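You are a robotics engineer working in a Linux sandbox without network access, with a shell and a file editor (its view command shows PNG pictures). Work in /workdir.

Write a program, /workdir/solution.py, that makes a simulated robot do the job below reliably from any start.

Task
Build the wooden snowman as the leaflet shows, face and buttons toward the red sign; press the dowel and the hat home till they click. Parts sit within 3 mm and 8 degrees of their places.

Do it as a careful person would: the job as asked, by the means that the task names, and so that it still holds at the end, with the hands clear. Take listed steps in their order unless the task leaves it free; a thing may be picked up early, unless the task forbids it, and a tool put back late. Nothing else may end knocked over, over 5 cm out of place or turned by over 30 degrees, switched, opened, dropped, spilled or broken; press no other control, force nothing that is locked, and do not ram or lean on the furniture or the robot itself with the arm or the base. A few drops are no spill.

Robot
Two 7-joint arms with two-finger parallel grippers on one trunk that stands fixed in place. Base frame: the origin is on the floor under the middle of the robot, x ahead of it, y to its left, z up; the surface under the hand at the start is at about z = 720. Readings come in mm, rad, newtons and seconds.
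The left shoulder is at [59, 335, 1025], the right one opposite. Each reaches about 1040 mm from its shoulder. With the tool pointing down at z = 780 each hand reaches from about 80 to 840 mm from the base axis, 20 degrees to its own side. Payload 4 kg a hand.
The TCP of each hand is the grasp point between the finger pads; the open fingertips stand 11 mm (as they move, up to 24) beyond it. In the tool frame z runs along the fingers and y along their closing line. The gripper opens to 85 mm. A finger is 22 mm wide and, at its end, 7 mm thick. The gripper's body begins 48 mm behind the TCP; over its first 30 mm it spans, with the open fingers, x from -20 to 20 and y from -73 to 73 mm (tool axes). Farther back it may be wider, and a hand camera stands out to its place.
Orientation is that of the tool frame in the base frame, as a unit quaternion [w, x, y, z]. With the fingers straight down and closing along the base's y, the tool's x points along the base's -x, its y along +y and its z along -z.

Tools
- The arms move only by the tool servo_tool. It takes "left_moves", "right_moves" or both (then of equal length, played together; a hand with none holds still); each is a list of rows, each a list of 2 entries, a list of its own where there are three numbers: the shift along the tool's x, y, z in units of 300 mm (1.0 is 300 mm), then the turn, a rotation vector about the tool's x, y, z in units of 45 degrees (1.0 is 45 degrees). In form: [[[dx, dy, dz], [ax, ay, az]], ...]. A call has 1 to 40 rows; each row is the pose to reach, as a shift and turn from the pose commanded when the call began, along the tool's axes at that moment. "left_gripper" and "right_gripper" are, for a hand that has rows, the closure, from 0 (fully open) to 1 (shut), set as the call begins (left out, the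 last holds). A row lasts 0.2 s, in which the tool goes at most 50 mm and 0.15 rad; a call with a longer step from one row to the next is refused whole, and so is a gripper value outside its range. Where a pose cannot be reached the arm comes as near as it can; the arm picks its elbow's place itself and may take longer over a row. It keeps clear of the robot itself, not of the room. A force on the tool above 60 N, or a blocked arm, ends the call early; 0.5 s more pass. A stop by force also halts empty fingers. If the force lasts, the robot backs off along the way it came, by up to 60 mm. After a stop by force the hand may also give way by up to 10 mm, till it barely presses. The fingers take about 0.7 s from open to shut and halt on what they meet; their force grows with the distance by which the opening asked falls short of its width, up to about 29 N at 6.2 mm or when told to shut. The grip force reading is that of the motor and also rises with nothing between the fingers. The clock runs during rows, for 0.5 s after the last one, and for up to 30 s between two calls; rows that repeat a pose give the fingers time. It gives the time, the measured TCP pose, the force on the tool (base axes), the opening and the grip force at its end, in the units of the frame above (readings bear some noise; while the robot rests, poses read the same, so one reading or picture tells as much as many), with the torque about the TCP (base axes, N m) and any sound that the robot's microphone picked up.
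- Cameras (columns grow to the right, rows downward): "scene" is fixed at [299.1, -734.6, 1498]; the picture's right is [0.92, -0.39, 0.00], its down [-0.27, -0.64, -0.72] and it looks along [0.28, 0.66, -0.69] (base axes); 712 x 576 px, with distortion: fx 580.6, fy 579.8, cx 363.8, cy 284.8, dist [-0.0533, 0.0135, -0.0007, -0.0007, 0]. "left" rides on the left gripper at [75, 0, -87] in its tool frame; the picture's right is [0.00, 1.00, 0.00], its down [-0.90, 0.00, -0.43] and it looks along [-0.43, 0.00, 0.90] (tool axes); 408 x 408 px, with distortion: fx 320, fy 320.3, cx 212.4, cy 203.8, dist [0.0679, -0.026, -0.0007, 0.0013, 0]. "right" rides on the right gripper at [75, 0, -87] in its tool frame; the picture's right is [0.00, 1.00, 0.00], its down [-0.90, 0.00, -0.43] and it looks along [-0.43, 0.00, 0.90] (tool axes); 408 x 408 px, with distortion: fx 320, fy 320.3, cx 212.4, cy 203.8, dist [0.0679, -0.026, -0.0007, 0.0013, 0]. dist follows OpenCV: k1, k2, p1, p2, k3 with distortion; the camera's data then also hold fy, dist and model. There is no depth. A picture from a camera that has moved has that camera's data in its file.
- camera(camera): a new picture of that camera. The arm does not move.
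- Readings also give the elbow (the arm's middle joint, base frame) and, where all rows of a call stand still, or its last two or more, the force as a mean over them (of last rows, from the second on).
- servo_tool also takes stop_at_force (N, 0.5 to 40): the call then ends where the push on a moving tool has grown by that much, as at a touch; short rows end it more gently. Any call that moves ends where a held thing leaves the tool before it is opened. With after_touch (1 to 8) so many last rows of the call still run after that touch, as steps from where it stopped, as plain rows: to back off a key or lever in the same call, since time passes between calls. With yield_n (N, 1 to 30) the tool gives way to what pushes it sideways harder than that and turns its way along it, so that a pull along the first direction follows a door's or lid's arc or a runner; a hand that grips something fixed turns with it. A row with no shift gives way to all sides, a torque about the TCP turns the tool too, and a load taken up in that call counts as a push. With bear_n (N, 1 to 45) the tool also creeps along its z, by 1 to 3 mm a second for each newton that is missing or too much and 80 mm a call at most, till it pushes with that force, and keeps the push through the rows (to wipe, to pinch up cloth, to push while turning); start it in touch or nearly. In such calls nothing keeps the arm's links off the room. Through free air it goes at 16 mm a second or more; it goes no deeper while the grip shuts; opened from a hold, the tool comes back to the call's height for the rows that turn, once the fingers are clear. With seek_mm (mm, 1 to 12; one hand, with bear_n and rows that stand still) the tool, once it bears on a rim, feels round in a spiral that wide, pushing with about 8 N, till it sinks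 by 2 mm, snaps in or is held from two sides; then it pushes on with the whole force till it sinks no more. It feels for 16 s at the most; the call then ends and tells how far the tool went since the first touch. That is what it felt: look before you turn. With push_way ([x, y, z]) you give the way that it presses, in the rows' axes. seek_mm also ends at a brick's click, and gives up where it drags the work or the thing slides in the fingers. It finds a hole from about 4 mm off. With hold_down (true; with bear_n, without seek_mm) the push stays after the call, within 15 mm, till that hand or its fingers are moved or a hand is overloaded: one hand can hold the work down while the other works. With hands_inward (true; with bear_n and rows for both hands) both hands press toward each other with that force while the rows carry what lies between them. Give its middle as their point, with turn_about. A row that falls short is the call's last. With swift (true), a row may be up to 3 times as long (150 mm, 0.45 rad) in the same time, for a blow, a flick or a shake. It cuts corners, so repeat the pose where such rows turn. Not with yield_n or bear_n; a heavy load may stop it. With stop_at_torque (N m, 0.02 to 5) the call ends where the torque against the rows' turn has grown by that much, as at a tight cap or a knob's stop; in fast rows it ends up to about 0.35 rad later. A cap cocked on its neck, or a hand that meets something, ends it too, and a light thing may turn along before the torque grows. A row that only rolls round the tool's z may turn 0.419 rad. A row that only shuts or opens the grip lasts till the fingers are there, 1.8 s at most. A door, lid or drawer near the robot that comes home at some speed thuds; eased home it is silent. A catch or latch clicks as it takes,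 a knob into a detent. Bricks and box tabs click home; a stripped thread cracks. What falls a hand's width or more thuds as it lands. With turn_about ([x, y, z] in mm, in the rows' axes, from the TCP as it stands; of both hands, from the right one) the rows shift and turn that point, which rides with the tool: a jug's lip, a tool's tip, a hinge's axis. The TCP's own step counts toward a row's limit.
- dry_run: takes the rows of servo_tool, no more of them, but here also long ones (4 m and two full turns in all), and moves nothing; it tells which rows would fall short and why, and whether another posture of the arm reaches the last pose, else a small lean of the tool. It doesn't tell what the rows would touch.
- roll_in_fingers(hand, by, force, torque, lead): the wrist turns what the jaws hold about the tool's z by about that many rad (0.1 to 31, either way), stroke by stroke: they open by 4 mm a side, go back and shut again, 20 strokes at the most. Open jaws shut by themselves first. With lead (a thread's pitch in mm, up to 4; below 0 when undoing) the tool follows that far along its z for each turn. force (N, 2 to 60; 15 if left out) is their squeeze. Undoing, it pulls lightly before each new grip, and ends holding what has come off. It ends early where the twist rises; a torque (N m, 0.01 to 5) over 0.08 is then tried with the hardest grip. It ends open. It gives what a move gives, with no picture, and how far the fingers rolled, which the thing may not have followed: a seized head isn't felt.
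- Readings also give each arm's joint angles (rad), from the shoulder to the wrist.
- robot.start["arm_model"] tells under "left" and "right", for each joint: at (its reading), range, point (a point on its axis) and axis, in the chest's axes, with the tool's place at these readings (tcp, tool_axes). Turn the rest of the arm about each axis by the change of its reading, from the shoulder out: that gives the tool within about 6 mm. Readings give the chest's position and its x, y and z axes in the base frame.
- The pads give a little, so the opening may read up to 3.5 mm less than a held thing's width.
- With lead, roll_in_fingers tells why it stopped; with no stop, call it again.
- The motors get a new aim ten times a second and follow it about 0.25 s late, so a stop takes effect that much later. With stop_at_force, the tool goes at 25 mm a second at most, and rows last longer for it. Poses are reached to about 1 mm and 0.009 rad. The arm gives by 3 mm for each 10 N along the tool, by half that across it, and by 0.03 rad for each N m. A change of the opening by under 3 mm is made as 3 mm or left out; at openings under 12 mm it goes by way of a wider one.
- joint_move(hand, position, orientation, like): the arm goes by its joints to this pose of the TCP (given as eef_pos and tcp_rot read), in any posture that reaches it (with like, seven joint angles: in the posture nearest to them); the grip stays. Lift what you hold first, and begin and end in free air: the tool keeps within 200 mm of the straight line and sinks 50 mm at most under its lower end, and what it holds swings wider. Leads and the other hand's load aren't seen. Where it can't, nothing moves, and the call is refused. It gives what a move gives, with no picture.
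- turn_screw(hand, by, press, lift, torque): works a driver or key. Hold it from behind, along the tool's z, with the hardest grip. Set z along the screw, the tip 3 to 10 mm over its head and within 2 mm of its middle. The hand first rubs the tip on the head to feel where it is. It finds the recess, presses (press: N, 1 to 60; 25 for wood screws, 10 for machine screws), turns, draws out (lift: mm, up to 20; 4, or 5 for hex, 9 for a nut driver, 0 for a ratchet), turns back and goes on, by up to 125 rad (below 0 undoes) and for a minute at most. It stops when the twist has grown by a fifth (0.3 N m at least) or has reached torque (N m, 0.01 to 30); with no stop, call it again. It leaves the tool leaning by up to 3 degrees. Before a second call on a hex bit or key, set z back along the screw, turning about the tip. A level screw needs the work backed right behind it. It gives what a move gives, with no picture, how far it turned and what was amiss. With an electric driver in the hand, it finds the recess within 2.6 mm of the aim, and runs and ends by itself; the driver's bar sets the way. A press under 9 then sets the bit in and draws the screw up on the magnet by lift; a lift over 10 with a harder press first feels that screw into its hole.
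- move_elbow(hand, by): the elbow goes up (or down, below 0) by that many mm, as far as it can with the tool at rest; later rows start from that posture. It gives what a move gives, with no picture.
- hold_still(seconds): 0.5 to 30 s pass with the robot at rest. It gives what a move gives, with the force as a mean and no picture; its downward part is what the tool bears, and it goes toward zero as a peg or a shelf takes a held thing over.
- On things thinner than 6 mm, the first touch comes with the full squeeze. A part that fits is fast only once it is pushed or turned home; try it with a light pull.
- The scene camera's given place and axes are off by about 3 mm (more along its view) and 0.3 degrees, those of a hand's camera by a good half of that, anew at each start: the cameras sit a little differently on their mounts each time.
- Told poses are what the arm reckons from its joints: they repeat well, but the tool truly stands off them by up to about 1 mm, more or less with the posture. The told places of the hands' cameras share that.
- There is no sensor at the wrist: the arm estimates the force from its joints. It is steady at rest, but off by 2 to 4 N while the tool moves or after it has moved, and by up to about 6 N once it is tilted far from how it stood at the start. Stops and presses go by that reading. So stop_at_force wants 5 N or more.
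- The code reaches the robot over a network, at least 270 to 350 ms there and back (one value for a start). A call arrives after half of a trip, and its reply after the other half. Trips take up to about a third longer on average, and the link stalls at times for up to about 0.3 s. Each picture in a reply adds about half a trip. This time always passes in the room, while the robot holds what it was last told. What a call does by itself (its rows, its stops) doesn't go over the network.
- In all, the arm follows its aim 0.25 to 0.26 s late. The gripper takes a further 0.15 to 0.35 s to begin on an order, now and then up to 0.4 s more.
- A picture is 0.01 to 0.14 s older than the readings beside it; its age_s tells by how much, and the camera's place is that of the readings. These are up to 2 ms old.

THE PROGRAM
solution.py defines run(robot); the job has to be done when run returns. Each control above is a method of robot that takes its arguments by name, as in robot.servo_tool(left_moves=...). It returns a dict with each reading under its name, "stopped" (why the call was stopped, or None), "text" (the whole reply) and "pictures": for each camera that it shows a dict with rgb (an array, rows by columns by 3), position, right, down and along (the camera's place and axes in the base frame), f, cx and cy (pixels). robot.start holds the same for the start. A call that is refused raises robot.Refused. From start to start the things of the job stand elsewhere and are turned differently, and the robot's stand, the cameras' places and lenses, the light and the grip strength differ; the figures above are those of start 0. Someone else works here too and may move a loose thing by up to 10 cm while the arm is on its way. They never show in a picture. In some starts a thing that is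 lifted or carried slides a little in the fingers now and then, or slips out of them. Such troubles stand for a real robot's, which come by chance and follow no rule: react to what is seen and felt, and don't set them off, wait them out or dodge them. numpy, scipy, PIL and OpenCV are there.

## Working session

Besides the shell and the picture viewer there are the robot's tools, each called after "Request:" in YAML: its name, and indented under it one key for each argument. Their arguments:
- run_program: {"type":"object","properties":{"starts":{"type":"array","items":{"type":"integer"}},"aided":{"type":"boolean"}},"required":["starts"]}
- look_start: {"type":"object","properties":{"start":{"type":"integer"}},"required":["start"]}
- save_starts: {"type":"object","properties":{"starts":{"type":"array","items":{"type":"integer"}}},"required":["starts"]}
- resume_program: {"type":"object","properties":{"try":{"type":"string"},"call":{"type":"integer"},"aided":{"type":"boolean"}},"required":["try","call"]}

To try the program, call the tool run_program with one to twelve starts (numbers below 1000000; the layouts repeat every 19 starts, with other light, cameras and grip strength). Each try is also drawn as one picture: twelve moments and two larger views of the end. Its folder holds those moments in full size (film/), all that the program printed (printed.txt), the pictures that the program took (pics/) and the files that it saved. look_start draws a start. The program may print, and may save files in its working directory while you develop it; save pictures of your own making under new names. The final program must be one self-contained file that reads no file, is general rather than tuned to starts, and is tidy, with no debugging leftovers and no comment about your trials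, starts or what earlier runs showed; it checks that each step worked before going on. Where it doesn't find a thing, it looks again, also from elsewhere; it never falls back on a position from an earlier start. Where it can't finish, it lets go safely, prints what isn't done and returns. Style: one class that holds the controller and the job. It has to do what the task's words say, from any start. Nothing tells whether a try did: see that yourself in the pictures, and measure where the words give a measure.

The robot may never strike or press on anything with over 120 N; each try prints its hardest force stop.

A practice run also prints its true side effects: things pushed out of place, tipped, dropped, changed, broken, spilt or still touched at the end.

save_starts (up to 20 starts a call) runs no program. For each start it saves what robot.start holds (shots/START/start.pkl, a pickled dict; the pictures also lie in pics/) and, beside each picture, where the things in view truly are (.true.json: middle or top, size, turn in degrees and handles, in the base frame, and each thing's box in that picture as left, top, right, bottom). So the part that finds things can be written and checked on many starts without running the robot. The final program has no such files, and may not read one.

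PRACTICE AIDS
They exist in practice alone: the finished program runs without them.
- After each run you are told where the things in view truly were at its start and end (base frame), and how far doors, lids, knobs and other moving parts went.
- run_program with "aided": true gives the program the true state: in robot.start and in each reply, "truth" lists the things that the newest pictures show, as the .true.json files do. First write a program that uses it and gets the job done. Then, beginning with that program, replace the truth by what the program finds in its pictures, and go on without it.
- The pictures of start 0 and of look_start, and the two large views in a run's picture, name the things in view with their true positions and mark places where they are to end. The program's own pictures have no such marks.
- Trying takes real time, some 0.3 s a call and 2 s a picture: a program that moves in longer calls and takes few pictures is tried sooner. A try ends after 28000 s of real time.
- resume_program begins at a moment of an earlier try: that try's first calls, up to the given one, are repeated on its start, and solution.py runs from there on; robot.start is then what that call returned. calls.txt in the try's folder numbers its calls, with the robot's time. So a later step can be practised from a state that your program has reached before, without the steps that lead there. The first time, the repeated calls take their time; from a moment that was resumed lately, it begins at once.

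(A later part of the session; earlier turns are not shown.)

```bash
cd /workdir; cat src/f_look.py src/b_parts.py
```

```text
    # ------------------------------------------------------------ finding the things

    def look(self, target, eyes, distance=160, hands=HANDS, ignore=()):
        """A picture of a point from the best of some (direction, cost) that has a free line of sight."""
        choices = []
        for way, cost in eyes:
            gap = self.gaps(target + np.outer(np.linspace(30, distance, 14), way), ignore).min()
            eye = along(target + way * distance, -way)
            choices += [(eye @ turn(Z * roll) @ turn(X * -8) @ inverse(MOUNT), cost + 15 * max(0, 12 - gap))
                        for roll in range(0, 360, 30) if gap > 0]
        return self.picture(self.nearest_to(target, choices, FULL_OPENING, hands=hands))

    def unhidden(self, view, frame, ignore):
        """A view without the things that stand between its camera and a pose, and without the brim behind the crown."""
        eye = place(view.camera)
        solids = [solid for name, other in self.where.items() if name not in (*ignore, 'stand', 'dowel')
                  and norm(place(other) - eye) < norm(place(frame) - eye) for solid in solids_of(PARTS[name], other)]
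        if 'crown' in ignore and 'brim' in self.built:
            solids += solids_of(PARTS['brim'], self.where['brim'])
        if 'dowel' in self.built and 'dowel' not in ignore:
            above = (inverse(self.where['dowel']) @ frame)[2, 3] + 10
            solids += solids_of(cut(PARTS['dowel'], min(above, 70), 80), self.where['dowel'])
        return covered(view, solids, 3)

    def overview(self, round_number):
        """Pictures of the whole table from above, from other places in each round."""
        x, tilt = ((590, 25.5), (640, 45), (500, 25.5))[round_number % 3]
        views = []
        for hand, y in (('left', 330), ('right', -110), ('right', -370), ('left', 90)):
            goal = viewpoint(np.array([x, y, BOARD]), 450, tool((0, 0, 0), 0, tilt, 180))
            if self.go(hand, goal, None if self.held[hand] else FULL_OPENING):
                views.append(self.picture(hand))
        return views

    def survey(self, round_number, refuted=()):
        """Finds the loose things anew, passing over the snowman, the leaflet and some further solids."""
        views = self.overview(round_number)
        if self.leaflet is None:
            self.leaflet, self.board = leaflet_in(views), board_in(views)
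        solids = [solid for name in self.built for solid in solids_of(PARTS[name], self.where[name])]
        if self.leaflet is not None:
            solids.append(box(self.leaflet @ pose(Z * 100), 1, LEAFLET_HALF + 5, 100))
        self.identify([covered(view, [*solids, *refuted], 2) for view in views])

    def identify(self, views):
        """Gives each loose part the likeliest place that the views show and that no likelier part takes."""
        loose = [name for name in STEPS if name not in self.built]
        if 'stand' not in self.where:
            loose.append('stand')
        for name in loose:
            self.where.pop(name, None)
        for rank, least in ((0, 0.55), (1, 0.5), (0, 0.35), (1, 0.35)):
            found = [(score + 0.15 * (name in TWIGS and self.within_board(place(frame)) > 0), name, frame)
                     for name in loose if name not in self.where for model, frames in restings(name)[rank:rank + 1]
                     for score, frame in sightings(model, frames, views)]
            for score, name, frame in sorted(found, key=lambda entry: -entry[0]):
                taken = any(norm((place(frame) - place(self.where[other]))[:2]) < 18
                            for other in loose if other in self.where)
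                if score > least and name not in self.where and not taken:
                    self.where[name] = frame
        if all(name in loose and name in self.where for name in TWIGS):
            self.where.update(zip(TWIGS, sorted((self.where[name] for name in TWIGS), key=lambda frame: -frame[1, 3])))
        for name in RESTS:
            if name in self.where and name + ' rest' not in self.rests:
                self.note_rest(name)

    def within_board(self, point):
        """How far inside the board's edge a point lies."""
        return 100 if self.board is None else cv2.pointPolygonTest(self.board, (point[0], point[1]), True)

    def note_rest(self, name):
        """Notes what a part rests on as a thing to keep clear of."""
        (radius, half, height), frame = RESTS[name], self.where[name]
        self.rests[name + ' rest'] = shape('blue', radius, half, []), moved(frame, Z * (BOARD + height - frame[2, 3]))

    def stand_in(self, view):
        """The stand's pose in a view, turned as its sign tells; None if it isn't about where it was."""
        stand = self.where['stand']
        view = self.unhidden(view, stand, ('sign',))
        yaws = range(-20, 21, 10) if 'sign' in self.where else range(0, 360, 10)
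        sign, share = recognised(PARTS['sign'], [stand @ turn(Z * yaw) @ SIGN_AT for yaw in yaws], [view],
                                 [2, 2, 0.5, 0, 0, 5], 12)
        stand = along(place(stand), Z, (place(sign) - place(stand)) @ sign[:3, 0] * sign[:3, 0])
        stand, rim_share = recognised(PARTS['stand'], [stand], [covered(view, solids_of(PARTS['sign'], sign), 6)],
                                      [3, 3, 4, 0, 0, 0])
        return stand if share > 0.5 and rim_share > 0.7 else None

    def set_stand(self, stand):
        """Notes the stand's pose, and with it that of everything on it."""
        stand = pose((*place(stand)[:2], BOARD + PARTS['stand'].half), stand[:3, :3])
        change = stand @ inverse(self.where['stand'])
        for name, frame in self.where.items():
            if name in self.built or name in STEPS and self.is_mounted(name, frame):
                self.where[name] = change @ frame
        self.where['stand'], self.where['sign'] = stand, stand @ SIGN_AT

    def find_stand(self):
        """Measures where the stand is now and where its sign faces."""
        for attempt in range(3):
            eyes = [(heading(180 + aside + 100 * attempt, rise), abs(aside) / 3 + abs(rise - 55))
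                    for aside in range(-60, 61, 30) for rise in (40, 55, 70)]
            stand = self.stand_in(self.look(place(self.where['stand']), eyes, 230, ignore=('stand', 'sign', *STEPS)))
            if stand is not None:
                return self.set_stand(stand)
            found = sightings(PARTS['stand'], restings('stand')[0][1], self.overview(attempt))
            if found:
                self.set_stand(pose(place(found[0][1]), self.where['stand'][:3, :3]))
                del self.where['sign']
        raise RuntimeError('cannot see the stand with its sign')

    def calibrate(self, hand):
        """Measures how a camera sits on its hand, from pictures of the stand with the hand rolled four ways."""
        top = place(self.where['stand']) + Z * PARTS['stand'].half
        azimuth = bearing(top - self.arms[hand].points[1])
        views, stands = [], []
        for roll, distance in ((180, 240), (180, 150), (-70 * SIDE[hand], 150), (0, 150)):
            choices = [(viewpoint(top, distance + more, tool(top, azimuth, 25, roll + aside)), more + abs(aside))
                       for more in (0, 40) for aside in (0, -30, 30)]
            if self.go_to_best(hand, choices):
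                view = self.picture(hand)
                stand = self.stand_in(view)
                if stand is not None:
                    views.append(covered(view, solids_of(PARTS['sign'], stand @ SIGN_AT), 6))
                    stands.append(stand)
                    self.set_stand(stand)
        if len(views) < 3 or np.ptp(place(np.array(stands)), axis=0)[:2].max() > 12:
            raise RuntimeError(f'the {hand} camera did not get a steady sight of the stand')
        self.mount[hand], middle = fitted_mount(views, stands)
        self.set_stand(pose(middle, self.where['stand'][:3, :3]))
        self.calibrated.add(hand)

    def model(self, name, frame):
        """The model of as much of a part as shows at this pose."""
        part = PARTS[name]
        if name == 'dowel' and frame[2, 2] > 0.9:
            return STANDING_DOWEL
        if name in PLUGGED and self.is_mounted(name, frame):
            return cut(part, SOCKET_DEPTH - part.half, 99)
        return cut(part, 2 - part.half, part.half - 2) if part.colour == 'white' and name in self.built else part

    def under_head(self, name):
        return name == 'scarf' and 'head' in self.built

    def on_rest(self, name, frame):
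        part, height = PARTS[name], frame[2, 3]
        return bool(part.raised) and abs(height - BOARD - part.raised) < 3 and height - underside(part, frame) < 11

    def inspect(self, name, enough=1.0):
        """Measures a part's pose, from two or more sides where a hand gets there; tells whether it was there.

        A smaller share of its outline than usual may be enough."""
        part, frame = PARTS[name], self.where[name]
        mounted = self.is_mounted(name, frame)
        guesses = [pose(place(frame), way[:3, :3]) for _, ways in restings(name) for way in ways
                   if name != 'dowel' or abs(way[2, 2] - frame[2, 2]) < 0.5]
        if mounted:
            guesses = [frame @ turn(Z * yaw) for yaw in range(0, 360, 5 if name == 'scarf' else 360)]
        rise = 45 if part.colour == 'white' or name in ('dowel', 'crown') else 60
        if mounted:
            rise = 50 if name == 'scarf' else 25
        front = bearing(frame[:3, 0]) + TAILS * (name == 'scarf') if mounted and name in FACING else None
        views, sides, ignore = [], [], [name, name + ' rest'] + ['head'] * self.under_head(name)
        share, enough = 0, min(enough, part.sure)
        while len(views) < 4:
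            eyes = [(heading(azimuth, up), abs(up - rise) + (0 if front is None else abs(wrapped(azimuth - front)) / 2))
                    for azimuth in range(0, 360, 30) for up in (rise - 15, rise, rise + 15)
                    if all(45 < abs(wrapped(azimuth - side)) < (135 if len(sides) == 1 else 181) for side in sides)]
            try:
                view = self.look(place(frame), eyes, 140 + part.half, ignore=ignore)
            except LookupError:
                break
            views.append(self.unhidden(view, frame, (name,)))
            sides.append(bearing(place(view.camera) - place(frame)))
            tilt = 0 if part.colour == 'white' else 6
            frame, share = recognised(self.model(name, frame), guesses, views, [3, 3, 4, tilt, tilt, 8],
                                      70 if name in TWIGS and not mounted else 30)
            lead = math.inf
            if name in TWIGS and share > 0.3:
                frame = forked(frame, views, [0] if mounted else [0, 180])
                frame, share = fit(self.model(name, frame), frame, views, [2, 2, 2, 3, 3, 3], reaches=(6, 4, 2.5, 1.5))
                share *= mounted or agreement(part, frame, views) > 0.5
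            elif part.colour == 'white' and share > 0.3:
                ways = ALL_WAYS[:1 if name in self.built else 2 if mounted else None]
                frame, lead = likeliest_turn(part, pose(place(frame), self.where[name][:3, :3]), views, ways)
                frame, share = fit(self.model(name, frame), frame, views, [1, 1, 1, 2, 2, 4], reaches=(4, 2.5, 1.5))
                front = None if part.round else bearing(frame[:3, 0])
            share -= 0.5 * max(0, 0.3 - agreement(self.model(name, frame), frame, views))
            self.trace(name, frame, share, lead, views)
            if share < 0.3 or len(views) > 1 and (share < enough or lead > 1.0):
                break
        if share < enough:
            return False
        self.where[name] = self.settled(name, banded(frame, views) if name == 'crown' and not mounted else frame)
        self.where.update({plug: self.seat(plug) for plug in PLUGGED if plug in self.built and HOSTS[plug] == name})
        if self.on_rest(name, self.where[name]):
            self.note_rest(name)
        return True

    def settled(self, name, frame):
        """A measured pose, made level and set on its support where it nearly is."""
        part, frame = PARTS[name], righted(name, frame)
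        if self.is_mounted(name, frame) and name not in ('large ball', 'buttoned ball', 'scarf', 'head', 'brim'):
            return frame
        way = frame[:3, 2]
        if name == 'dowel' and way[2] > 0.9:
            return moved(frame, way * (BOARD - underside(part, frame)))
        level = Z * np.sign(way[2]) if abs(way[2]) > 0.7 else unit(way * [1, 1, 0])
        if norm(swing(way, level)) < 5:
            frame = turned(frame, swing(way, level))
        if name in PLUGGED and abs(bearing(frame[2])) < 15:
            frame = along(place(frame), frame[:3, 2], Z)
        gaps = [height - underside(part, frame) for height in (TABLE, BOARD)]
        gaps += [BOARD + part.raised - frame[2, 3]] if part.raised else []
        gaps += [self.seat(name)[2, 3] - frame[2, 3]] if name in STACKED else []
        gap = min(gaps, key=abs)
        return moved(frame, Z * gap) if abs(gap) < (3.5 if name in PLUGGED else 2.5) else frame

    def locate(self, name):
        """Measures where a part is: where it was, or else on the snowman, or else anywhere on the table."""
        if name in self.where and self.inspect(name):
            return
        self.find_stand()
        self.where[name] = self.seat(name)
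        if self.inspect(name):
            return
        refuted = []
        for round_number in range(0 if name in self.built else 4):
            self.survey(round_number, refuted)
            if name in self.where:
                if self.inspect(name, 0.55):
                    return
                refuted += solids_of(PARTS[name], self.where.pop(name))
        raise RuntimeError(f'cannot find the {name}')


# ---------------------------------------------------------------- the kit's parts

RING = np.array([heading(a) for a in np.arange(0, 360, 7.5)])
TABLE, BOARD = 720.0, 726.0
LEAFLET_HALF, LEAFLET_SLANT = 210.0, 26.0
ARM_ELEVATION, TAILS, TAILS_WIDTH = 25.0, -145.0, 20.5
SIGN_AT = along((44, 0, 17), Y)
WITHIN_REACH = np.array([520, 0, BOARD])


def lathe(*profile):
    """Points of a convex body of revolution with these (z, radius) rings."""
    return np.concatenate([RING * radius + Z * z for z, radius in profile])


def rod(radius, start, end, chamfer):
    return lathe((start, radius - chamfer), (start + chamfer, radius), (end - chamfer, radius),
                 (end, radius - chamfer))


def box(frame, *half):
    return carried(frame, np.array(list(itertools.product((-1, 1), repeat=3))) * half)


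def mark(at, normal, radius):
    """A round dark place on a surface: a hole or a dot of paint."""
    return Record(frame=along(at, normal), radius=radius)


def dot(ball_radius, azimuth, elevation, radius):
    way = heading(azimuth, elevation)
    return mark(way * math.sqrt(ball_radius ** 2 - radius ** 2), way, radius)


def bore(half, radius):
    return [mark(Z * half, Z, radius), mark(-Z * half, -Z, radius)]


def shape(colour, radius, half, solids, marks=(), **traits):
    """A part's model. girth bounds it about its axis from wide_from on; raised is its middle's height on its rest;
    a soft part is held at a width, a round one may sit at any turn about its axis, a reversible one either way up.
    It counts as seen when the share `sure` of its outline fits."""
    usual = dict(girth=radius, wide_from=-half, width=2 * radius, raised=None, soft=False, round=False,
                 reversible=False, shown=(-math.inf, math.inf), sure=0.5)
    return Record(colour=colour, radius=radius, half=half, solids=solids, marks=marks, **{**usual, **traits})


def ball(radius, half, dots):
    rings = [(z, math.sqrt(radius ** 2 - z ** 2)) for z in half * np.sin(np.linspace(-1, 1, 17)) / math.sin(1)]
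    return shape('white', radius, half, [lathe(*rings)], bore(half, 5.65) + [dot(radius, *spot) for spot in dots],
                 round=not dots, reversible=not dots)


def twig():
    branches = [carried(along(Z * 19, (0, side * 10.5, 8)), rod(1.9, 0, 13.2, 0.4)) for side in (1, -1)]
    return shape('brown', 3.25, 32, [rod(3.25, -32.3, 31.3, 0.8)] + branches, girth=11, wide_from=17, raised=16,
                 sure=0.68)


def scarf():
    ring = lathe(*[(4 * math.sin(a), 16 + 4 * math.cos(a)) for a in np.linspace(-1.5, 1.5, 11)])
    tails = [box(turn(Z * (TAILS + a)) @ pose(X * 22), 8, 3.5, 2) for a in (13, -13)]
    return shape('red', 20, 4, [ring] + tails, bore(4, 5.5), soft=True, width=36.5)


def cut(part, low, high):
    """The stretch of a part that shows between two places on its axis."""
    solids = [np.clip(solid, (-math.inf, -math.inf, low), (math.inf, math.inf, high)) for solid in part.solids]
    return Record(**{**vars(part), 'solids': solids, 'shown': (low + 0.1, high - 0.1)})


def squashed(part, way, width):
    """A soft part as it looks when it is squeezed to a width along a direction of its own."""
    squeeze = pose(axes=np.eye(3) + (width / (2 * part.radius) - 1) * np.outer(way, way))
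    return Record(**{**vars(part), 'solids': [carried(squeeze, solid) for solid in part.solids],
                     'marks': [Record(frame=squeeze @ spot.frame, radius=spot.radius) for spot in part.marks]})


PARTS = {
    'stand': shape('wood', 52, 10, [lathe((10, 50.5))], [mark(Z * 10, Z, 5.2)]),
    'sign': shape('red', 7.2, 24, [box(pose(), 1.5, 7, 24)]),
    'dowel': shape('wood', 4.85, 78, [rod(4.85, -78, 78, 1)], round=True, reversible=True),
    'large ball': ball(28, 23, []),
    'buttoned ball': ball(23, 19, [(90, ARM_ELEVATION, 3.7), (-90, ARM_ELEVATION, 3.7),
                                   (0, 24, 2.5), (0, 0, 2.5), (0, -24, 2.5)]),
    'scarf': scarf(),
    'head': ball(19, 16, [(0, 0, 3.5), (24, 25, 2.0), (-24, 25, 2.0), (37, -20, 1.3), (-37, -20, 1.3),
                          (19, -32, 1.3), (-19, -32, 1.3), (0, -35, 1.3)]),
    'brim': shape('dark', 23, 2.5, [rod(23, -2.5, 2.5, 0.5)], bore(2.5, 6), raised=11.5, round=True, reversible=True),
    'crown': shape('dark and green', 14.8, 13, [lathe((-13, 14.7), (12, 14.5), (13, 13.5))], round=True, sure=0.6),
    'nose': shape('orange', 5.5, 20, [lathe((-8.3, 5.5), (4.5, 5.5), (20.5, 1.5)), rod(3.2, -19.4, -7, 0.8)],
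                  raised=16, sure=0.7),
    'left twig': twig(),
    'right twig': twig(),
}
STANDING_DOWEL, DOWEL_TOP = cut(PARTS['dowel'], -48, 80), cut(PARTS['dowel'], 58, 80)

# The leaflet's steps: the height of each stacked part over the stand's middle, and for each plugged part its host,
# the direction of its socket and how far its middle lies from the host's.
STACKED = {'dowel': 74, 'large ball': 33, 'buttoned ball': 75, 'scarf': 98, 'head': 118, 'brim': 136.5, 'crown': 152}
PLUGGED = {'nose': ('head', heading(0), 27), 'left twig': ('buttoned ball', heading(-90, ARM_ELEVATION), 40),
           'right twig': ('buttoned ball', heading(90, ARM_ELEVATION), 40)}
STEPS = [*STACKED, *PLUGGED]
HOSTS = {**dict.fromkeys(STACKED, 'dowel'), 'dowel': 'stand', **{name: entry[0] for name, entry in PLUGGED.items()}}
PRESSED, FACING, TWIGS = ('dowel', 'crown'), ('buttoned ball', 'scarf', 'head'), ('left twig', 'right twig')
SOCKET_DEPTH = 13.0

# The cost of a grip that may lose its part; any detour is better.
SHAKY = 1000

# How far a part that has a front may be turned before it is set right.
LEEWAY = {'buttoned ball': 2.5, 'scarf': 4, 'head': 3}

# What the kit's parts rest on at first, as cylinders along each part: radius, half length and height of the middle.
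RESTS = {'dowel': (12.5, 15, 15), 'brim': (18, 4.5, 4.5), 'nose': (11, 18, 8), **dict.fromkeys(TWIGS, (8, 27, 10))}


def distance_from(part, frame, points):
    """How far points lie outside the cylinders, or the ball, that hold a part."""
    local = (points - place(frame)) @ frame[:3, :3]
    out, up = norm(local[..., :2]), local[..., 2]
    gap = np.minimum(*(np.hypot(np.maximum(out - radius, 0), up - np.clip(up, low, part.half))
                       for radius, low in ((part.radius, -part.half), (part.girth, part.wide_from))))
    return np.maximum(gap, norm(local) - part.radius) if part.colour == 'white' else gap


def balls_of(part, frame):
    """Balls (x, y, z, radius) that cover a part."""
    size = min(part.girth, part.half)
    centres = RING[::6] * (part.girth - size) if part.girth > part.half else \
        np.outer(np.linspace(-1, 1, 9) * (part.half - size), Z)
    return np.column_stack([carried(frame, centres), np.full(len(centres), size)])


def solids_of(part, frame):
    return [carried(frame, solid) for solid in part.solids]


def underside(part, frame):
    """The height of a part's lowest point."""
    return min(solid[:, 2].min() for solid in solids_of(part, frame))


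def restings(name):
    """The ways in which a part may rest over the origin, the usual one first: (model, poses)."""
    part = PARTS[name]
    standing = [pose(Z * (BOARD + part.half))]

    def lying(height, yaws, slope=0):
        return [along(Z * (BOARD + height), heading(yaw, slope), Z) for yaw in yaws]
    if name in PLUGGED:
        leaning = [frame for slope in (-33, 33) for frame in lying(part.raised, range(0, 360, 10), slope)]
        return [(part, lying(height, range(0, 360, 10))) for height in (part.raised, part.radius)] + [(part, leaning)]
    return {'dowel': [(STANDING_DOWEL, standing), (part, lying(part.radius, range(0, 180, 4)))],
            'scarf': [(part, [standing[0] @ turn(Z * yaw) for yaw in range(0, 360, 15)])],
            'brim': [(part, [pose(Z * (BOARD + PARTS['brim'].raised))]), (part, standing)],
            'crown': [(part, standing), (part, lying(part.radius, range(0, 180, 15)))]}.get(name, [(part, standing)])


def righted(name, frame):
    """Of the poses in which a part looks the same, the one whose z, or for a plugged part whose x, is most up."""
    if name == 'nose' or name in ('dowel', 'crown') and abs(frame[2, 2]) < 0.5:
        return along(place(frame), frame[:3, 2], Z)
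    if name in PLUGGED:
        return frame if frame[2, 0] > 0 else frame @ turn(Z * 180)
    if frame[2, 2] < 0 and (PARTS[name].reversible or name == 'scarf'):
        return frame @ turn(heading(TAILS) * 180)
    return frame


def holds(name, on_rest, under_head):
    """The ways to take a part: (pose of the fingertips' middle in its frame, how far short of it they may stay, cost).

    A plugged part is taken with a corner of the fingertips between the posts of its rest. The nose shoots out of
    a grip on its cone, so it goes into the head only from the board, where the pads can lie flat on its thick end.
    Under the head the scarf is taken by its tails."""
    def by_corner(at, below, tilt, roll, azimuth=0):
        return along((-below, 0, at), X, -Z) @ tool((0, 0, 0), azimuth, tilt, roll) @ pose(X * (11 if roll else -11))
    if name == 'nose':
        flat = [] if on_rest else [(by_corner(19.5, 5.5, tilt, 0), 2.5, 6 * tilt) for tilt in (0, 3)]
        return flat + [(by_corner(-6, 4.5, 45, roll, azimuth), 1.5, 20) for roll in (0, 180) for azimuth in (0, 180)]
    if name in TWIGS:
        return [(by_corner(6.3 - 3.5 * math.tan(math.radians(tilt)), 3.5, tilt, 180), 2.5, abs(tilt - 62))
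                for tilt in (57, 62, 66)] + [(by_corner(4, 3.5, 0, roll), 2.5, 20) for roll in (0, 180)]
    if under_head:
        return [(tool(heading(TAILS) * 22.5 - Z * 2.5, TAILS + 180, tilt, roll) @ pose(X * (-11 if roll else 11)), 1,
                 abs(tilt - 10) + roll / 10) for tilt in (0, 5, 10, 17) for roll in (0, 180)]
    azimuths, aside = range(0, 360, 15), 5 if name in ('scarf', 'brim') else 0
    ways = [(0, tilt, 10) for tilt in range(0, 181, 15)]
    if name == 'scarf':
        azimuths = [TAILS + a + b for a in (0, 180) for b in range(-30, 31, 10)]
        ways = [(0, tilt, 10) for tilt in (0, 5, 10, 15)]
    elif name == 'dowel':
        ways = [(66, tilt, 10) for tilt in (0, 15, 30)] + [(-20, 60, 16), (-20, 75, 13), (-20, 90, 10)]
    return [(tool(Z * at, azimuth, tilt, roll) @ pose((np.sign(tilt) * (aside if roll else -aside), 0, 12)), spare,
             0.3 * min(tilt, 180 - tilt) + 10 * (roll == 0) + SHAKY * (name == 'scarf' and tilt > 5))
            for azimuth in azimuths for at, tilt, spare in ways for roll in (180, 0)]


def touches(point):
    """Tool poses that touch a point from above with the tips of the shut fingers, and their tilts."""
    return [(tool(point, azimuth, tilt, 180) @ pose((11 if tilt else 0, 0, -fingertip(0))), tilt)
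            for azimuth in range(0, 360, 15) for tilt in (0, 10, 20, 30, 45, 60)]
```

```bash
cd /workdir; cat src/c_vision.py; cat dev/lib.py
```

```text
# ---------------------------------------------------------------- seeing

MOUNT = pose(CAMERA_AT, np.column_stack([Y, np.cross(CAMERA_WAY, Y), CAMERA_WAY]))
BOARD_BLUE = np.array([71.0, 102.0, 141.5])
ALL_WAYS = [Z, -Z] + [heading(k * 137.508, math.degrees(math.asin(k / 450 - 1))) for k in np.arange(900) + 0.5]
FLOOR_PLAN = np.stack(np.broadcast_arrays(np.arange(300, 1000, 3.0), np.arange(-700, 700, 3.0)[:, None], 0), -1)


def project(view, points):
    """The pixels at which a view shows some points."""
    local = (points - place(view.camera)) @ view.camera[:3, :3]
    x, y = np.moveaxis(local[..., :2] / np.maximum(local[..., 2:], 1), -1, 0)
    k1, k2, p1, p2, k3 = view.dist
    r = np.minimum(x * x + y * y, 2)
    radial = 1 + r * (k1 + r * (k2 + r * k3))
    bent = np.stack([x * radial + 2 * p1 * x * y + p2 * (r + 2 * x * x),
                     y * radial + p1 * (r + 2 * y * y) + 2 * p2 * x * y], -1)
    return bent * view.focal + view.centre


def rays(view, pixels):
    """The directions in which a view sees some pixels."""
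    ideal = (np.asarray(pixels, float).reshape(-1, 1, 2) - view.centre) / view.focal
    flat = cv2.undistortPoints(ideal, np.eye(3), view.dist).reshape(-1, 2)
    return unit(np.column_stack([flat, np.ones(len(flat))]) @ view.camera[:3, :3].T)


def on_level(view, pixels, height):
    """Where the rays through some pixels meet a level plane."""
    ways, eye = rays(view, pixels), place(view.camera)
    return eye + ways * ((height - eye[2]) / np.minimum(ways[:, 2:], -1e-3))


def sample(image, pixels):
    grid = pixels.astype(np.float32).reshape(len(pixels), -1, 2)
    return cv2.remap(image, grid, None, cv2.INTER_LINEAR).reshape(pixels.shape[:-1] + image.shape[2:])


def covered(view, solids, grow):
    """A view in which what these solids hide is marked as unseen."""
    free = view.free.copy()
    for solid in solids:
        if ((solid - place(view.camera)) @ view.camera[:3, 2]).min() > 5:
            hull = cv2.convexHull(project(view, solid).round().astype(np.int32))
            cv2.fillConvexPoly(free, hull, 0)
            cv2.polylines(free, [hull], True, 0, 2 * grow)
    return Record(**{**vars(view), 'free': free})


def finger_solids(at_tool, opening, sides=(1, -1)):
    tip, half = fingertip(opening), opening / 2
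    return [solid for side in sides for solid in (
        box(at_tool @ pose((0, side * (half + 3.7), tip - 19)), 11.2, 3.9, 19.2),
        box(at_tool @ pose((0, side * (half + 14), tip - 48)), 14, 14, 16))]


def balance(rgb, gains):
    """Gains that give the project board its own blue; the ones so far where too little of it shows.

    Without any so far, the board is taken to be what is bluest."""
    colours = cv2.resize(rgb, (102, 102), interpolation=cv2.INTER_AREA).reshape(-1, 3).astype(float)
    so_far = colours * (1 if gains is None else gains)
    blueness = so_far[:, 2] / (so_far[:, 0] + 8)
    blue = colours[blueness > (0.85 * np.percentile(blueness, 92) if gains is None else 1.45)]
    if len(blue) < 0.08 * len(colours):
        return gains
    return BOARD_BLUE / np.median(blue[blue.sum(1) >= np.median(blue.sum(1))], axis=0)


def make_view(picture, hand, at_tool, mount, opening, gains):
    """A picture with its camera's pose and lens, its colours balanced and the fingers marked as unseen."""
    view = Record(hand=hand, tool=at_tool, camera=at_tool @ mount, dist=np.array(picture['dist'], float),
                  focal=np.array([picture['f'], picture['fy']]), centre=np.array([picture['cx'], picture['cy']]),
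                  image=(picture['rgb'] * gains).astype(np.float32), maps={})
    view.free = np.pad(np.ones(np.array(view.image.shape[:2]) - 6, np.float32), 3)
    return covered(view, finger_solids(at_tool, opening), 4)


def ramp(values, none, full):
    return np.clip((values - none) / (full - none), 0, 1)


def likeness(view, colour):
    """How much each pixel has a colour, from 0 to 1."""
    if not view.maps:
        r, g, b = np.moveaxis(cv2.GaussianBlur(view.image, (0, 0), 0.7), -1, 0)
        light = (r + g + b) / 3
        warm, rosy, sallow = np.array([r - b, r - g, g - b]) / (3 * light + 30)
        view.maps.update({
            'light': light,
            'white': ramp(abs(warm + 0.015), 0.09, 0.06) * ramp(light, 85, 125),
            'paper': ramp(sallow, 0.046, 0.03) * ramp(warm, -0.105, -0.075) * ramp(light, 60, 80),
            'dark': ramp(light, 90, 72) * ramp(abs(warm + 0.02), 0.13, 0.09),
            'red': ramp(rosy, 0.08, 0.16) * ramp(sallow, 0.085, 0.055),
            'orange': ramp(warm, 0.1, 0.2) * ramp(rosy, 0.08, 0.13) * ramp(sallow, 0.03, 0.07),
            'brown': ramp(rosy, -0.01, 0.04) * ramp(rosy, 0.22, 0.17) * ramp(light, 130, 105),
            'wood': ramp(warm, -0.02, 0.07) * ramp(light, 60, 90) * ramp(rosy, 0.14, 0.1),
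            'green': ramp(-rosy, 0.025, 0.06) * ramp(sallow, -0.01, 0.03),
            'blue': ramp(-warm, 0.1, 0.16)})
        view.maps['dark and green'] = np.maximum(view.maps['dark'], view.maps['green'])
    return view.maps[colour]


def outline(part, frame, view):
    """Points of a part that lie on its outline or on a mark's rim in a view, with their normals there."""
    points, normals, kinds = [], [], []
    hulls = []
    for solid in part.solids:
        pixels = project(view, carried(frame, solid)).astype(np.float32)
        order = cv2.convexHull(pixels, returnPoints=False)[:, 0]
        hulls.append((solid[np.r_[order, order[0]]], pixels[np.r_[order, order[0]]]))
    for corners, pixels in hulls:
        run = np.r_[0, np.cumsum(norm(np.diff(pixels, axis=0)) + 1e-6)]
        stops = np.arange(0, run[-1], max(2.0, run[-1] / 240))
        edge = np.searchsorted(run, stops, 'right') - 1
        share = ((stops - run[edge]) / np.diff(run)[edge])[:, None]
        way = pixels[edge + 1] - pixels[edge]
        there = pixels[edge] + way * share
        on_part = corners[edge] * (1 - share) + corners[edge + 1] * share
        keep = (on_part[:, 2] > part.shown[0]) & (on_part[:, 2] < part.shown[1])
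        for _, other in hulls:
            if other is not pixels:
                keep &= [cv2.pointPolygonTest(other, (float(u), float(v)), True) < -1.5 for u, v in there]
        points.append(on_part[keep])
        normals.append(unit(way[:, ::-1] * [1, -1])[keep])
        kinds.append(np.zeros(keep.sum()))
    for spot in part.marks:
        where = frame @ spot.frame
        if where[:3, 2] @ unit(place(view.camera) - place(where)) > 0.3:
            rim = carried(spot.frame, RING[::max(1, round(5 / spot.radius))] * spot.radius)
            pixels = project(view, carried(frame, rim))
            way = np.roll(pixels, 1, 0) - np.roll(pixels, -1, 0)
            points.append(rim)
            normals.append(unit(way[:, ::-1] * [1, -1]))
            kinds.append(np.ones(len(rim)))
    return np.concatenate(points), np.concatenate(normals), np.concatenate(kinds) > 0


def edges(part, frame, view, reach):
    """The picture's edges within some pixels of the part's outline."""
    points, normals, is_mark = outline(part, frame, view)
    pixels = project(view, carried(frame, points))
    seen = sample(view.free, pixels) > 0.99
    points, normals, is_mark, pixels = points[seen], normals[seen], is_mark[seen], pixels[seen]
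    if not len(points):
        return Record(view=view, points=points, normals=normals, is_mark=is_mark, pixels=pixels, tried=0)
    steps = np.arange(-reach - 1.5, reach + 1.6, 0.5)
    lines = pixels[:, None] + normals[:, None] * steps[:, None]
    sideways = normals[:, None, ::-1] * [0.8, -0.8]
    colours = sum(sample(view.image, lines + sideways * k) for k in (-1, 0, 1)) / 3
    change = colours[:, 4:] - colours[:, :-4]
    strength = np.where(is_mark[:, None], np.maximum(change.sum(-1), 0) / math.sqrt(3), norm(change))
    offsets = steps[2:-2]
    peaks = (strength[:, 1:-1] >= strength[:, :-2]) & (strength[:, 1:-1] > strength[:, 2:])
    merit = peaks * np.sqrt(strength[:, 1:-1]) * np.exp(-0.5 * (offsets[1:-1] / reach) ** 2)
    own = sample(likeness(view, part.colour), lines)
    merit *= 0.25 + np.where(is_mark[:, None], 0, np.maximum(own[:, :-6] - own[:, 6:], 0))
    best, rows = merit.argmax(1) + 1, np.arange(len(points))
    before, top, after = (strength[rows, best + k] for k in (-1, 0, 1))
    offset = offsets[best] + 0.25 * (after - before) / np.maximum(2 * top - before - after, 1e-3)
    good = (merit.max(1) > 0) & (top > 9)
    return Record(view=view, points=points[good], normals=normals[good], is_mark=is_mark[good],
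                  pixels=(pixels + normals * offset[:, None])[good], tried=len(points))


def misses(found, frame):
    """By how many pixels the edges lie outside the outline of a part at this pose."""
    return ((found.pixels - project(found.view, carried(frame, found.points))) * found.normals).sum(-1)


def nudged(frame, change, axes):
    """A pose after three shifts and three turns along the given axes."""
    return moved(turned(frame, axes @ change[3:6]), axes @ change[:3])


def solve(residuals, spread, start, scale):
    """Robust least squares; each unknown is expected at zero within its spread."""
    values = np.array(start, float)
    free = np.flatnonzero(spread)
    for _ in range(3):
        now = residuals(values)
        slopes = np.column_stack([(residuals(values + 0.01 * np.eye(len(values))[i]) - now) / 0.01 for i in free])
        weighted = slopes.T / (1 + (now / scale) ** 2) ** 2
        prior = 1 / spread[free] ** 2
        values[free] -= np.linalg.solve(weighted @ slopes + np.diag(prior), weighted @ now + prior * values[free])
    return values


def fit(part, frame, views, spread, axes=np.eye(3), reaches=(9, 6, 4, 2.5, 1.5)):
    """The pose near a guess at which a part's outline meets the edges, and the share of the outline that does.

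    spread tells how far the guess may be off: three shifts and three turns, along the given axes."""
    spread, change = np.r_[spread, 0.5, 0.6], np.zeros(8)
    for reach in reaches:
        found = [edges(part, nudged(frame, change, axes), view, reach) for view in views]
        if sum(len(f.points) for f in found) < 12:
            return frame, 0.0

        def residuals(values):
            trial = nudged(frame, values, axes)
            return np.concatenate([misses(f, trial) - np.where(f.is_mark, values[7], values[6]) for f in found])
        weight = min(1, 40 * len(views) / sum(len(f.points) for f in found))
        change = solve(residuals, spread * math.sqrt(weight), change, reach * 0.7)
    return nudged(frame, change, axes), (abs(residuals(change)) < 1).sum() / sum(f.tried for f in found)


def window(image, corner, size):
    """A cut of an image that is zero beyond its border."""
    return cv2.warpAffine(image, np.float32([[1, 0, -corner[0]], [0, 1, -corner[1]]]), tuple(int(n) for n in size))


def match(part, frame, view, reach, level=True):
    """Slides a part's silhouette by up to so many pixels to where its colour lies inside and not around it.

    Gives how well it fits there (None where too little of it shows) and the pose, shifted on its level or
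    else across the line of sight."""
    eye = place(view.camera)
    solids = solids_of(part, frame)[:1 if part.colour == 'orange' else None]
    if min(((solid - eye) @ view.camera[:3, 2]).min() for solid in solids) < 30:
        return None, frame
    pixels = [project(view, solid) for solid in solids]
    band = max(3, round(4 * view.focal[0] / norm(place(frame) - eye)))
    corner = np.floor(np.concatenate(pixels).min(0)) - band - 2
    size = (np.concatenate(pixels).max(0) - corner + band + 3).astype(int)
    inside = np.zeros(size[::-1], np.float32)
    for hull in pixels:
        cv2.fillConvexPoly(inside, cv2.convexHull(((hull - corner) * 16).astype(np.int32)), 1, shift=4)
    around = cv2.dilate(inside, cv2.getStructuringElement(cv2.MORPH_ELLIPSE, (2 * band + 1,) * 2)) - inside
    free = window(view.free, corner - reach, size + 2 * reach)
    colour = window(likeness(view, part.colour), corner - reach, size + 2 * reach) * free
    seen = [cv2.matchTemplate(free, kernel, cv2.TM_CCORR) for kernel in (inside, around)]
    within, without = (cv2.matchTemplate(colour, kernel, cv2.TM_CCORR) / (area + 1)
                       for kernel, area in zip((inside, around), seen))
    shown = np.minimum(seen[0] / inside.sum(), seen[1] / around.sum() * 1.3)
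    scores = (within - without) * ramp(shown, 0.1, 0.5)
    row, column = np.unravel_index(scores.argmax(), scores.shape)
    if shown[row, column] < 0.3:
        return None, frame
    pixel = project(view, place(frame)) + [column - reach, row - reach]
    at = on_level(view, pixel, place(frame)[2]) if level else eye + rays(view, pixel) * norm(place(frame) - eye)
    return float(scores[row, column]), pose(at[0], frame[:3, :3])


def patches(part, view, height, count=6):
    """The places on a level where a view shows a patch of a part's colour and breadth."""
    depth = (place(view.camera)[2] - height) / max(0.5, -view.camera[2, 2])
    breadth = max(3.0, 2 * part.radius * view.focal[0] / depth)
    colour = likeness(view, part.colour) * view.free
    stands_out = cv2.GaussianBlur(colour, (0, 0), breadth / 4) - 1.3 * cv2.GaussianBlur(colour, (0, 0), breadth * 0.8)
    spacing = int(min(max(breadth, part.half * view.focal[0] / depth), 40)) | 1
    peaks = stands_out >= cv2.dilate(stands_out, np.ones((spacing, spacing)))
    rows, columns = np.nonzero(peaks & (stands_out > 0.04))
    order = np.argsort(-stands_out[rows, columns])[:count]
    return on_level(view, np.column_stack([columns, rows])[order], height) if len(order) else []


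def agreement(part, frame, views):
    """How well some views agree that a part lies at this pose."""
    scores = [score for score, _ in (match(part, frame, view, 2) for view in views) if score is not None]
    return (sum(scores) + max(scores)) / (len(scores) + 1) if scores else 0.0


def sightings(part, attitudes, views):
    """Where a part may lie in one of its attitudes: (score, pose), the likeliest first."""
    found = []
    for view in views:
        for at in patches(part, view, np.mean([place(frame)[2] for frame in attitudes])):
            reach = int(max(min(part.half, 55), 0.7 * part.radius) * view.focal[0] / norm(at - place(view.camera)))
            pixel = project(view, at)
            tries = [match(part, pose(on_level(view, pixel, place(frame)[2])[0], frame[:3, :3]), view, reach)
                     for frame in attitudes]
            score, frame = max(tries, key=lambda entry: entry[0] or 0)
            if (score or 0) > 0.3:
                frame = match(part, frame, view, 6)[1]
                found.append((agreement(part, frame, views), frame))
    kept = []
    for score, frame in sorted(found, key=lambda entry: -entry[0]):
        if all(norm((place(frame) - place(other))[:2]) > 20 + min(part.half / 2, 16) for _, other in kept):
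            kept.append((score, frame))
    return kept


def mark_scores(part, frames, views):
    """For each pose of a ball, how much of its holes and dots falls on dark places of the pictures."""
    scores = np.zeros(len(frames))
    for view in views:
        eye, light = place(view.camera), likeness(view, 'light')
        scale = view.focal[0] / norm(place(frames[0]) - eye)
        kernel = cv2.getStructuringElement(cv2.MORPH_ELLIPSE, (int(14 * scale) | 1,) * 2)
        dark = cv2.GaussianBlur(1 - light / (cv2.morphologyEx(light, cv2.MORPH_CLOSE, kernel) + 1), (0, 0), 0.4 * scale)
        evidence = (np.minimum(dark, 0.6) - 0.15) * view.free
        for spot in part.marks:
            points = carried(frames @ spot.frame, np.vstack([np.zeros(3), RING[::12] * 0.55 * spot.radius]))
            facing = ((frames[:, :3, :3] @ spot.frame[:3, 2]) * unit(eye - points[:, 0])).sum(-1)
            weight = ramp(facing, 0.12, 0.45) * min(spot.radius, 3.5)
            scores += sample(evidence, project(view, points)).mean(-1) * weight
    return scores


def likeliest_turn(part, frame, views, ways):
    """The pose of a ball, its bore along one of these ways, that its marks tell; and its lead over all others.

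    Where they tell nothing, it is the one most like the given pose."""
    axes = np.array([along(place(frame), way) for way in ways])
    bores = mark_scores(Record(marks=part.marks[:2]), axes, views) + 99 * (abs(axes[:, 2, 2]) > 0.9999)
    axes = axes[np.argsort(-bores)[:26]]
    yaws = np.array([turn(Z * yaw) for yaw in range(0, 360, 360 if part.round else 4)])
    frames = (axes[:, None] @ yaws).reshape(-1, 4, 4)
    scores = mark_scores(part, frames, views) + 0.4 * (abs(frames[:, 2, 2]) > 0.999)
    scores -= norm(turn_of(inverse(frame) @ frames)) / 600
    best = frames[scores.argmax()]
    alike = abs(frames[:, :3, 2] @ best[:3, 2]) > 0.9 if part.round else norm(turn_of(inverse(best) @ frames)) < 25
    return best, scores.max() - scores[~alike].max(initial=0 if len(ways) > 2 else -9)


def banded(frame, views):
    """The crown's pose with the green band at its lower end."""
    def green(end):
        band = carried(frame, RING * PARTS['crown'].radius + Z * end * 10)
        outward = RING @ frame[:3, :3].T
        return sum((sample(likeness(view, 'green') * view.free, project(view, band))
                    * ((outward * unit(place(view.camera) - band)).sum(-1) > 0.2)).sum() for view in views)
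    return frame if green(-1) >= green(1) else frame @ turn(X * 180)


def forked(frame, views, ends):
    """A twig's pose, turned about its stem and with either of these ends leading, whose branches lie on brown."""
    ways = list(itertools.product(ends, range(-90, 90, 5)))
    frames = along(place(frame), frame[:3, 2], Z) @ np.array([turn(X * end) @ turn(Z * roll) for end, roll in ways])
    points = carried(frames, np.array([(0, side * out, 19 + 0.76 * out) for side in (1, -1) for out in (5, 7, 9)]))
    scores = np.array([1.5 * (roll == 0) for _, roll in ways])
    for view in views:
        across = unit(np.cross(frame[:3, 2], place(frame) - place(view.camera)))
        beside_stem = ramp(abs((points - place(frame)) @ across), 2.5, 4.5)
        scores += (sample((likeness(view, 'brown') - 0.5) * view.free, project(view, points)) * beside_stem).sum(-1)
    return frames[scores.argmax()]


def crossing(points, views):
    """The point nearest to the lines of sight through one point for each view."""
    ways = [unit(point - place(view.camera)) for point, view in zip(points, views)]
    weights = np.array([1.001 * np.eye(3) - np.outer(way, way) for way in ways])
    return np.linalg.solve(weights.sum(0), sum(weight @ point for weight, point in zip(weights, points)))


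def recognised(part, guesses, views, spread, reach=30):
    """The best fit of a part that sets out from some guesses at its pose: (pose, share of its outline seen)."""
    tries = []
    for guess in guesses:
        found = [(view, *match(part, guess, view, reach)) for view in views]
        found = [(view, score, place(frame)) for view, score, frame in found if score is not None]
        if found:
            seen, scores, points = zip(*found)
            tries.append((np.mean(scores), pose(crossing(points, seen), guess[:3, :3])))
    starts = [frame for score, frame in sorted(tries, key=lambda entry: -entry[0])[:3] if score > 0.3]
    fits = [(guesses[0], 0)] + [fit(part, frame, views, spread) for frame in starts + guesses * (len(guesses) == 1)]
    if len(guesses) == 1 and max(share for _, share in fits) < 0.75:
        fits += [fit(part, moved(guesses[0], 4 * way), views, spread) for way in (X, Y, -X, -Y)]
    return max(fits, key=lambda entry: entry[1])


def fitted_mount(views, stands):
    """The camera's mount, and the stand's place, at which the stand lies alike in all views."""
    found = [edges(PARTS['stand'], stand, view, 1.5) for view, stand in zip(views, stands)]
    middle = pose((*place(np.mean(stands, 0))[:2], BOARD + PARTS['stand'].half))

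    def residuals(values):
        result = []
        for f, stand in zip(found, stands):
            f.view.camera = f.view.tool @ MOUNT @ nudged(pose(), values, np.eye(3))
            gaps = misses(f, pose(place(middle) + values[6:9], stand[:3, :3]))
            result.append(np.where(f.is_mark, 0.25 * (gaps - values[10]), 0.15 * (gaps - values[9])))
        return np.concatenate(result)
    values = solve(residuals, np.array([1.6, 1.6, 2.5, 0.17, 0.17, 0.17, 9, 9, 0.2, 0.3, 0.6]), np.zeros(11), 10)
    return MOUNT @ nudged(pose(), values, np.eye(3)), place(middle) + values[6:9]


def from_above(views, colour, height):
    """Where on the floor plan the views show a colour at this height."""
    pixels = [project(view, FLOOR_PLAN + Z * height) for view in views]
    shown = sum(sample(likeness(view, colour) * view.free, at) for view, at in zip(views, pixels))
    return (shown > 0.5 * sum(sample(view.free, at) for view, at in zip(views, pixels)) + 0.1).astype(np.uint8)


def board_in(views):
    """The corners of the project board, or None if it is unseen."""
    blue = cv2.morphologyEx(from_above(views, 'blue', BOARD), cv2.MORPH_OPEN, np.ones((9, 9)))
    points = FLOOR_PLAN[blue > 0][:, :2].astype(np.float32)
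    return cv2.boxPoints(cv2.minAreaRect(points)) if len(points) > 1000 else None


def leaflet_in(views):
    """The pose of the leaflet's sheet: at the middle of its foot, x into it, z up along it. None if unseen."""
    xs, ys = FLOOR_PLAN[0, :, 0], FLOOR_PLAN[:, 0, 1]
    paper = cv2.morphologyEx(from_above(views, 'paper', TABLE) * (xs > 500), cv2.MORPH_OPEN, np.ones((4, 4)))
    count, labels, stats, _ = cv2.connectedComponentsWithStats(cv2.dilate(paper, np.ones((21, 1))))
    if count < 2 or stats[1:, cv2.CC_STAT_HEIGHT].max() < 80:
        return None
    sheet = (labels == 1 + stats[1:, cv2.CC_STAT_HEIGHT].argmax()) & (paper > 0)
    y, x = ys[sheet.any(1)], xs[sheet.argmax(1)][sheet.any(1)]
    slants = np.radians(np.arange(-20, 20.1, 0.5))
    depths = x - np.tan(slants)[:, None] * y
    votes = (abs(depths[:, :, None] - depths[:, None]) < 4).sum(-1)
    best, anchor = np.unravel_index(votes.argmax(), votes.shape)
    on_foot = (abs(y[abs(depths[best] - depths[best, anchor]) < 6] - ys[:, None]) < LEAFLET_HALF).sum(-1)
    middle = ys[on_foot >= on_foot.max() - 1].mean()
    foot = (depths[best, anchor] + math.tan(slants[best]) * middle - 8, middle, TABLE)
    return pose(foot) @ turn(Z * -math.degrees(slants[best])) @ turn(Y * LEAFLET_SLANT)
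import pickle,glob,sys,time,json
for _f in sorted(glob.glob('/workdir/src/[a-d]_*.py')): exec(compile(open(_f).read(),_f,'exec'))
sys.path.insert(0,'/workdir/dev')
from mont import mont
np.set_printoptions(suppress=True,linewidth=200,precision=2)
def campose(p): return pose(p['position'],Rotation.from_matrix(np.column_stack([p['right'],p['down'],p['along']])).as_matrix())
def tl(r,h): return campose(r['pictures'][h])@inverse(MOUNT) if h+'_eef_pos' not in r else pose(r[h+'_eef_pos'],Rotation.from_quat(r[h+'_tcp_rot'],scalar_first=True).as_matrix())
def oldviews(run):
    return {t:make_view(r['pictures'][c],c,tl(r,c),MOUNT,r.get(c+'_gripper_width',85),np.ones(3)) for t,c,r in pickle.load(open(glob.glob(f'/workdir/runs/{run}*')[0]+'/log.pkl','rb')) if c!='scene'}
def overlay(view,items,size=380,zoom=None,showfree=False):
    """items: (part,frame)"""
    P=[project(view,carried(T,outline(p,T,view)[0])) for p,T in items]
    A=np.concatenate(P); H,W=view.free.shape; A=A[(A>0).all(1)&(A<W).all(1)]
    if not len(A): A=np.array([[0,0],[W,H]])
    c=(A.min(0)+A.max(0))/2; z=zoom or size/(np.ptp(A,axis=0).max()+24)
    M=np.array([[z,0,size/2-z*c[0]],[0,z,size/2-z*c[1]]])
    src=view.image*(1 if not showfree else (0.6+0.4*view.free[...,None]))
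    im=cv2.warpAffine(np.clip(src,0,255).astype(np.uint8),M,(size,size),flags=cv2.INTER_CUBIC)
    for p in P:
        for u in p@M[:,:2].T+M[:,2]: cv2.circle(im,tuple(int(x) for x in (u*16).round()),14,(0,255,0),-1,cv2.LINE_AA,4)
    return im
def rundir(run):
    run=str(run)
    if '/' in run: return run
    r,_,st=run.partition(':')
    if r=='-': r=sorted(glob.glob('/workdir/runs/*'))[-1].split('/')[-1][:3]
    return sorted(glob.glob(f'/workdir/runs/{int(r):03d}_start{st or "*"}'))[0]
def load(run): return pickle.load(open(rundir(run)+'/log.pkl','rb'))
def mkview(e,mount=None):
    g=balance(e['pic']['rgb'],e['gains'])
    return make_view(e['pic'],e['hand'],e['tool'],e['mount'] if mount is None else mount,e['opening'],g)
def u8(a): return np.clip(a,0,255).astype(np.uint8)
NAMES={'large ball':'large ball','buttoned ball':'buttoned ball','felt scarf':'scarf','snowman head':'head','hat brim':'brim','carrot nose':'nose','long dowel':'dowel','hat crown':'crown','log stand':'stand'}
def truth_poses(truth):
    out={}
    for t in truth:
        c=np.array(t['centre'],float); n=NAMES.get(t['name'])
        if t['name']=='twig arm': n='left twig' if t['yaw']>0 else 'right twig'
        if n is None: continue
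        T=pose(c)@turn(Z*(t['yaw']-90))
        if t['tilt']>170: T=T@turn(X*180)
        if n in('nose','left twig','right twig'): T=along(c,heading(t['yaw']),Z)
        if n=='stand': T[2,3]-=7; out['sign']=T@SIGN_AT
        if n=='brim': T[2,3]+=.5
        if n=='scarf': T=T@pose((4.5,2.5,0))
        out[n]=T
    return out
RUNS=['8:0']+[f'9:{k}' for k in (2,3,5,7,8,9,11,12,15,16,17)]
def alltruth(L):
    o={}
    for e in L: o={**truth_poses(e['truth']),**o}
    return o
def builder(run, step='end'):
    exec(''.join(open(f).read() for f in sorted(glob.glob('/workdir/src/[e-y]_*.py'))), globals())
    n,blob=pickle.load(open(rundir(run)+'/states.pkl','rb'))[step]
    b=SnowmanBuilder.__new__(SnowmanBuilder); vars(b).update(pickle.loads(blob)); [vars(p).setdefault("wide_from",-p.half) for p,_ in b.rests.values()]; b.trace=lambda *a,**k:None; b.built=set(b.built); vars(b).setdefault('tried',[]); vars(b).setdefault('home',vars(b).get('snapped'))
    return b
def at_call(run, n, step='end'):
    """an offline builder as it stood after call n (things as at the last picture before it)"""
    b=builder(run, step)
    for k,name,kw,aim,fn,r in pickle.load(open(rundir(run)+'/calls.pkl','rb')):
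        if k<=n: b.readings.update(r)
    e=[e for e in load(run) if e['n']<=n][-1]
    b.where=dict(e['where']); b.built=set(e['built']); b.held={h:l and Record(**l) for h,l in e['held'].items()}
    b.aim={h:b.tool(h) for h in HANDS}
    b.trace_push=b.trace_plan=b.trace
    return b
def fake(b, verbose=True):
    """lets an offline builder move by the model's kinematics"""
    def put(hand, T, j):
        b.aim[hand]=T; b.readings[hand+'_eef_pos']=place(T); b.readings[hand+'_tcp_rot']=np.roll(Rotation.from_matrix(T[:3,:3]).as_quat(),1); b.readings[hand+'_joint angles']=j
    def servo(hand, path, opening=None, **k):
        j=followed(b.arms[hand], b.joints(hand), path)
        if verbose: print('   servo',hand,len(path),opening,place(path[-1]).round(), 'FAIL' if j is None else f'clear {b.clearance(hand,j,opening).min():.1f}')
        if j is None: return False
        put(hand,path[-1],j[-1])
        if opening is not None: b.readings[hand+'_gripper_width']=opening
        return True
    def swing(hand,goal,posture):
        if verbose: print('   swing',hand,place(goal).round())
        put(hand,goal,posture); return True
    b.servo=servo; b.swing_over=swing; b.prodded=getattr(b,'prodded',set()); b.trace_push=b.trace_plan=b.trace
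    return b
def picview(run, tag, b, opening=85):
    """a view from a saved picture of a final run, with the mounts and gains of builder b"""
    from PIL import Image
    f=glob.glob(rundir(run)+f'/pics/{int(tag):03d}_*.png')[0]; hand=f.split('_')[-1][:-4]
    p=json.load(open(f[:-3]+'json')); p=p.get('camera',p); p['rgb']=np.array(Image.open(f).convert('RGB')); p.setdefault('f',p.get('fx'))
    return make_view(p,hand,campose(p)@inverse(MOUNT),b.mount[hand],opening,balance(p['rgb'],b.gains[hand]))
```

```bash
cd /workdir; ls runs/073_start262; cat runs/073_start262/printed.txt | cut -c1-200; grep -n -i -E "heard|click|snap|pop" runs/073_start262/calls.txt | cut -c1-220 | head -40; head -5 runs/073_start262/calls.txt | cut -c1-300; wc -l runs/073_start262/calls.txt
```

```text
calls.txt
film
film.png
pics
printed.txt
solution.py
dowel: the dowel slipped out of the fingers
dowel: the dowel is no longer where it was
dowel: the fingers met something on their way to the dowel
dowel: there is no free way to the snowman with the dowel
dowel: the dowel slipped out of the fingers
dowel: the dowel slipped out of the fingers
dowel: the fingers missed the dowel
dowel: the dowel is no longer where it was
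Not done: crown, nose, left twig, right twig
1 5.0 s servo_tool
2 6.6 s servo_tool
3 6.9 s camera
4 9.0 s servo_tool
5 20.1 s joint_move
1268 runs/073_start262/calls.txt
```

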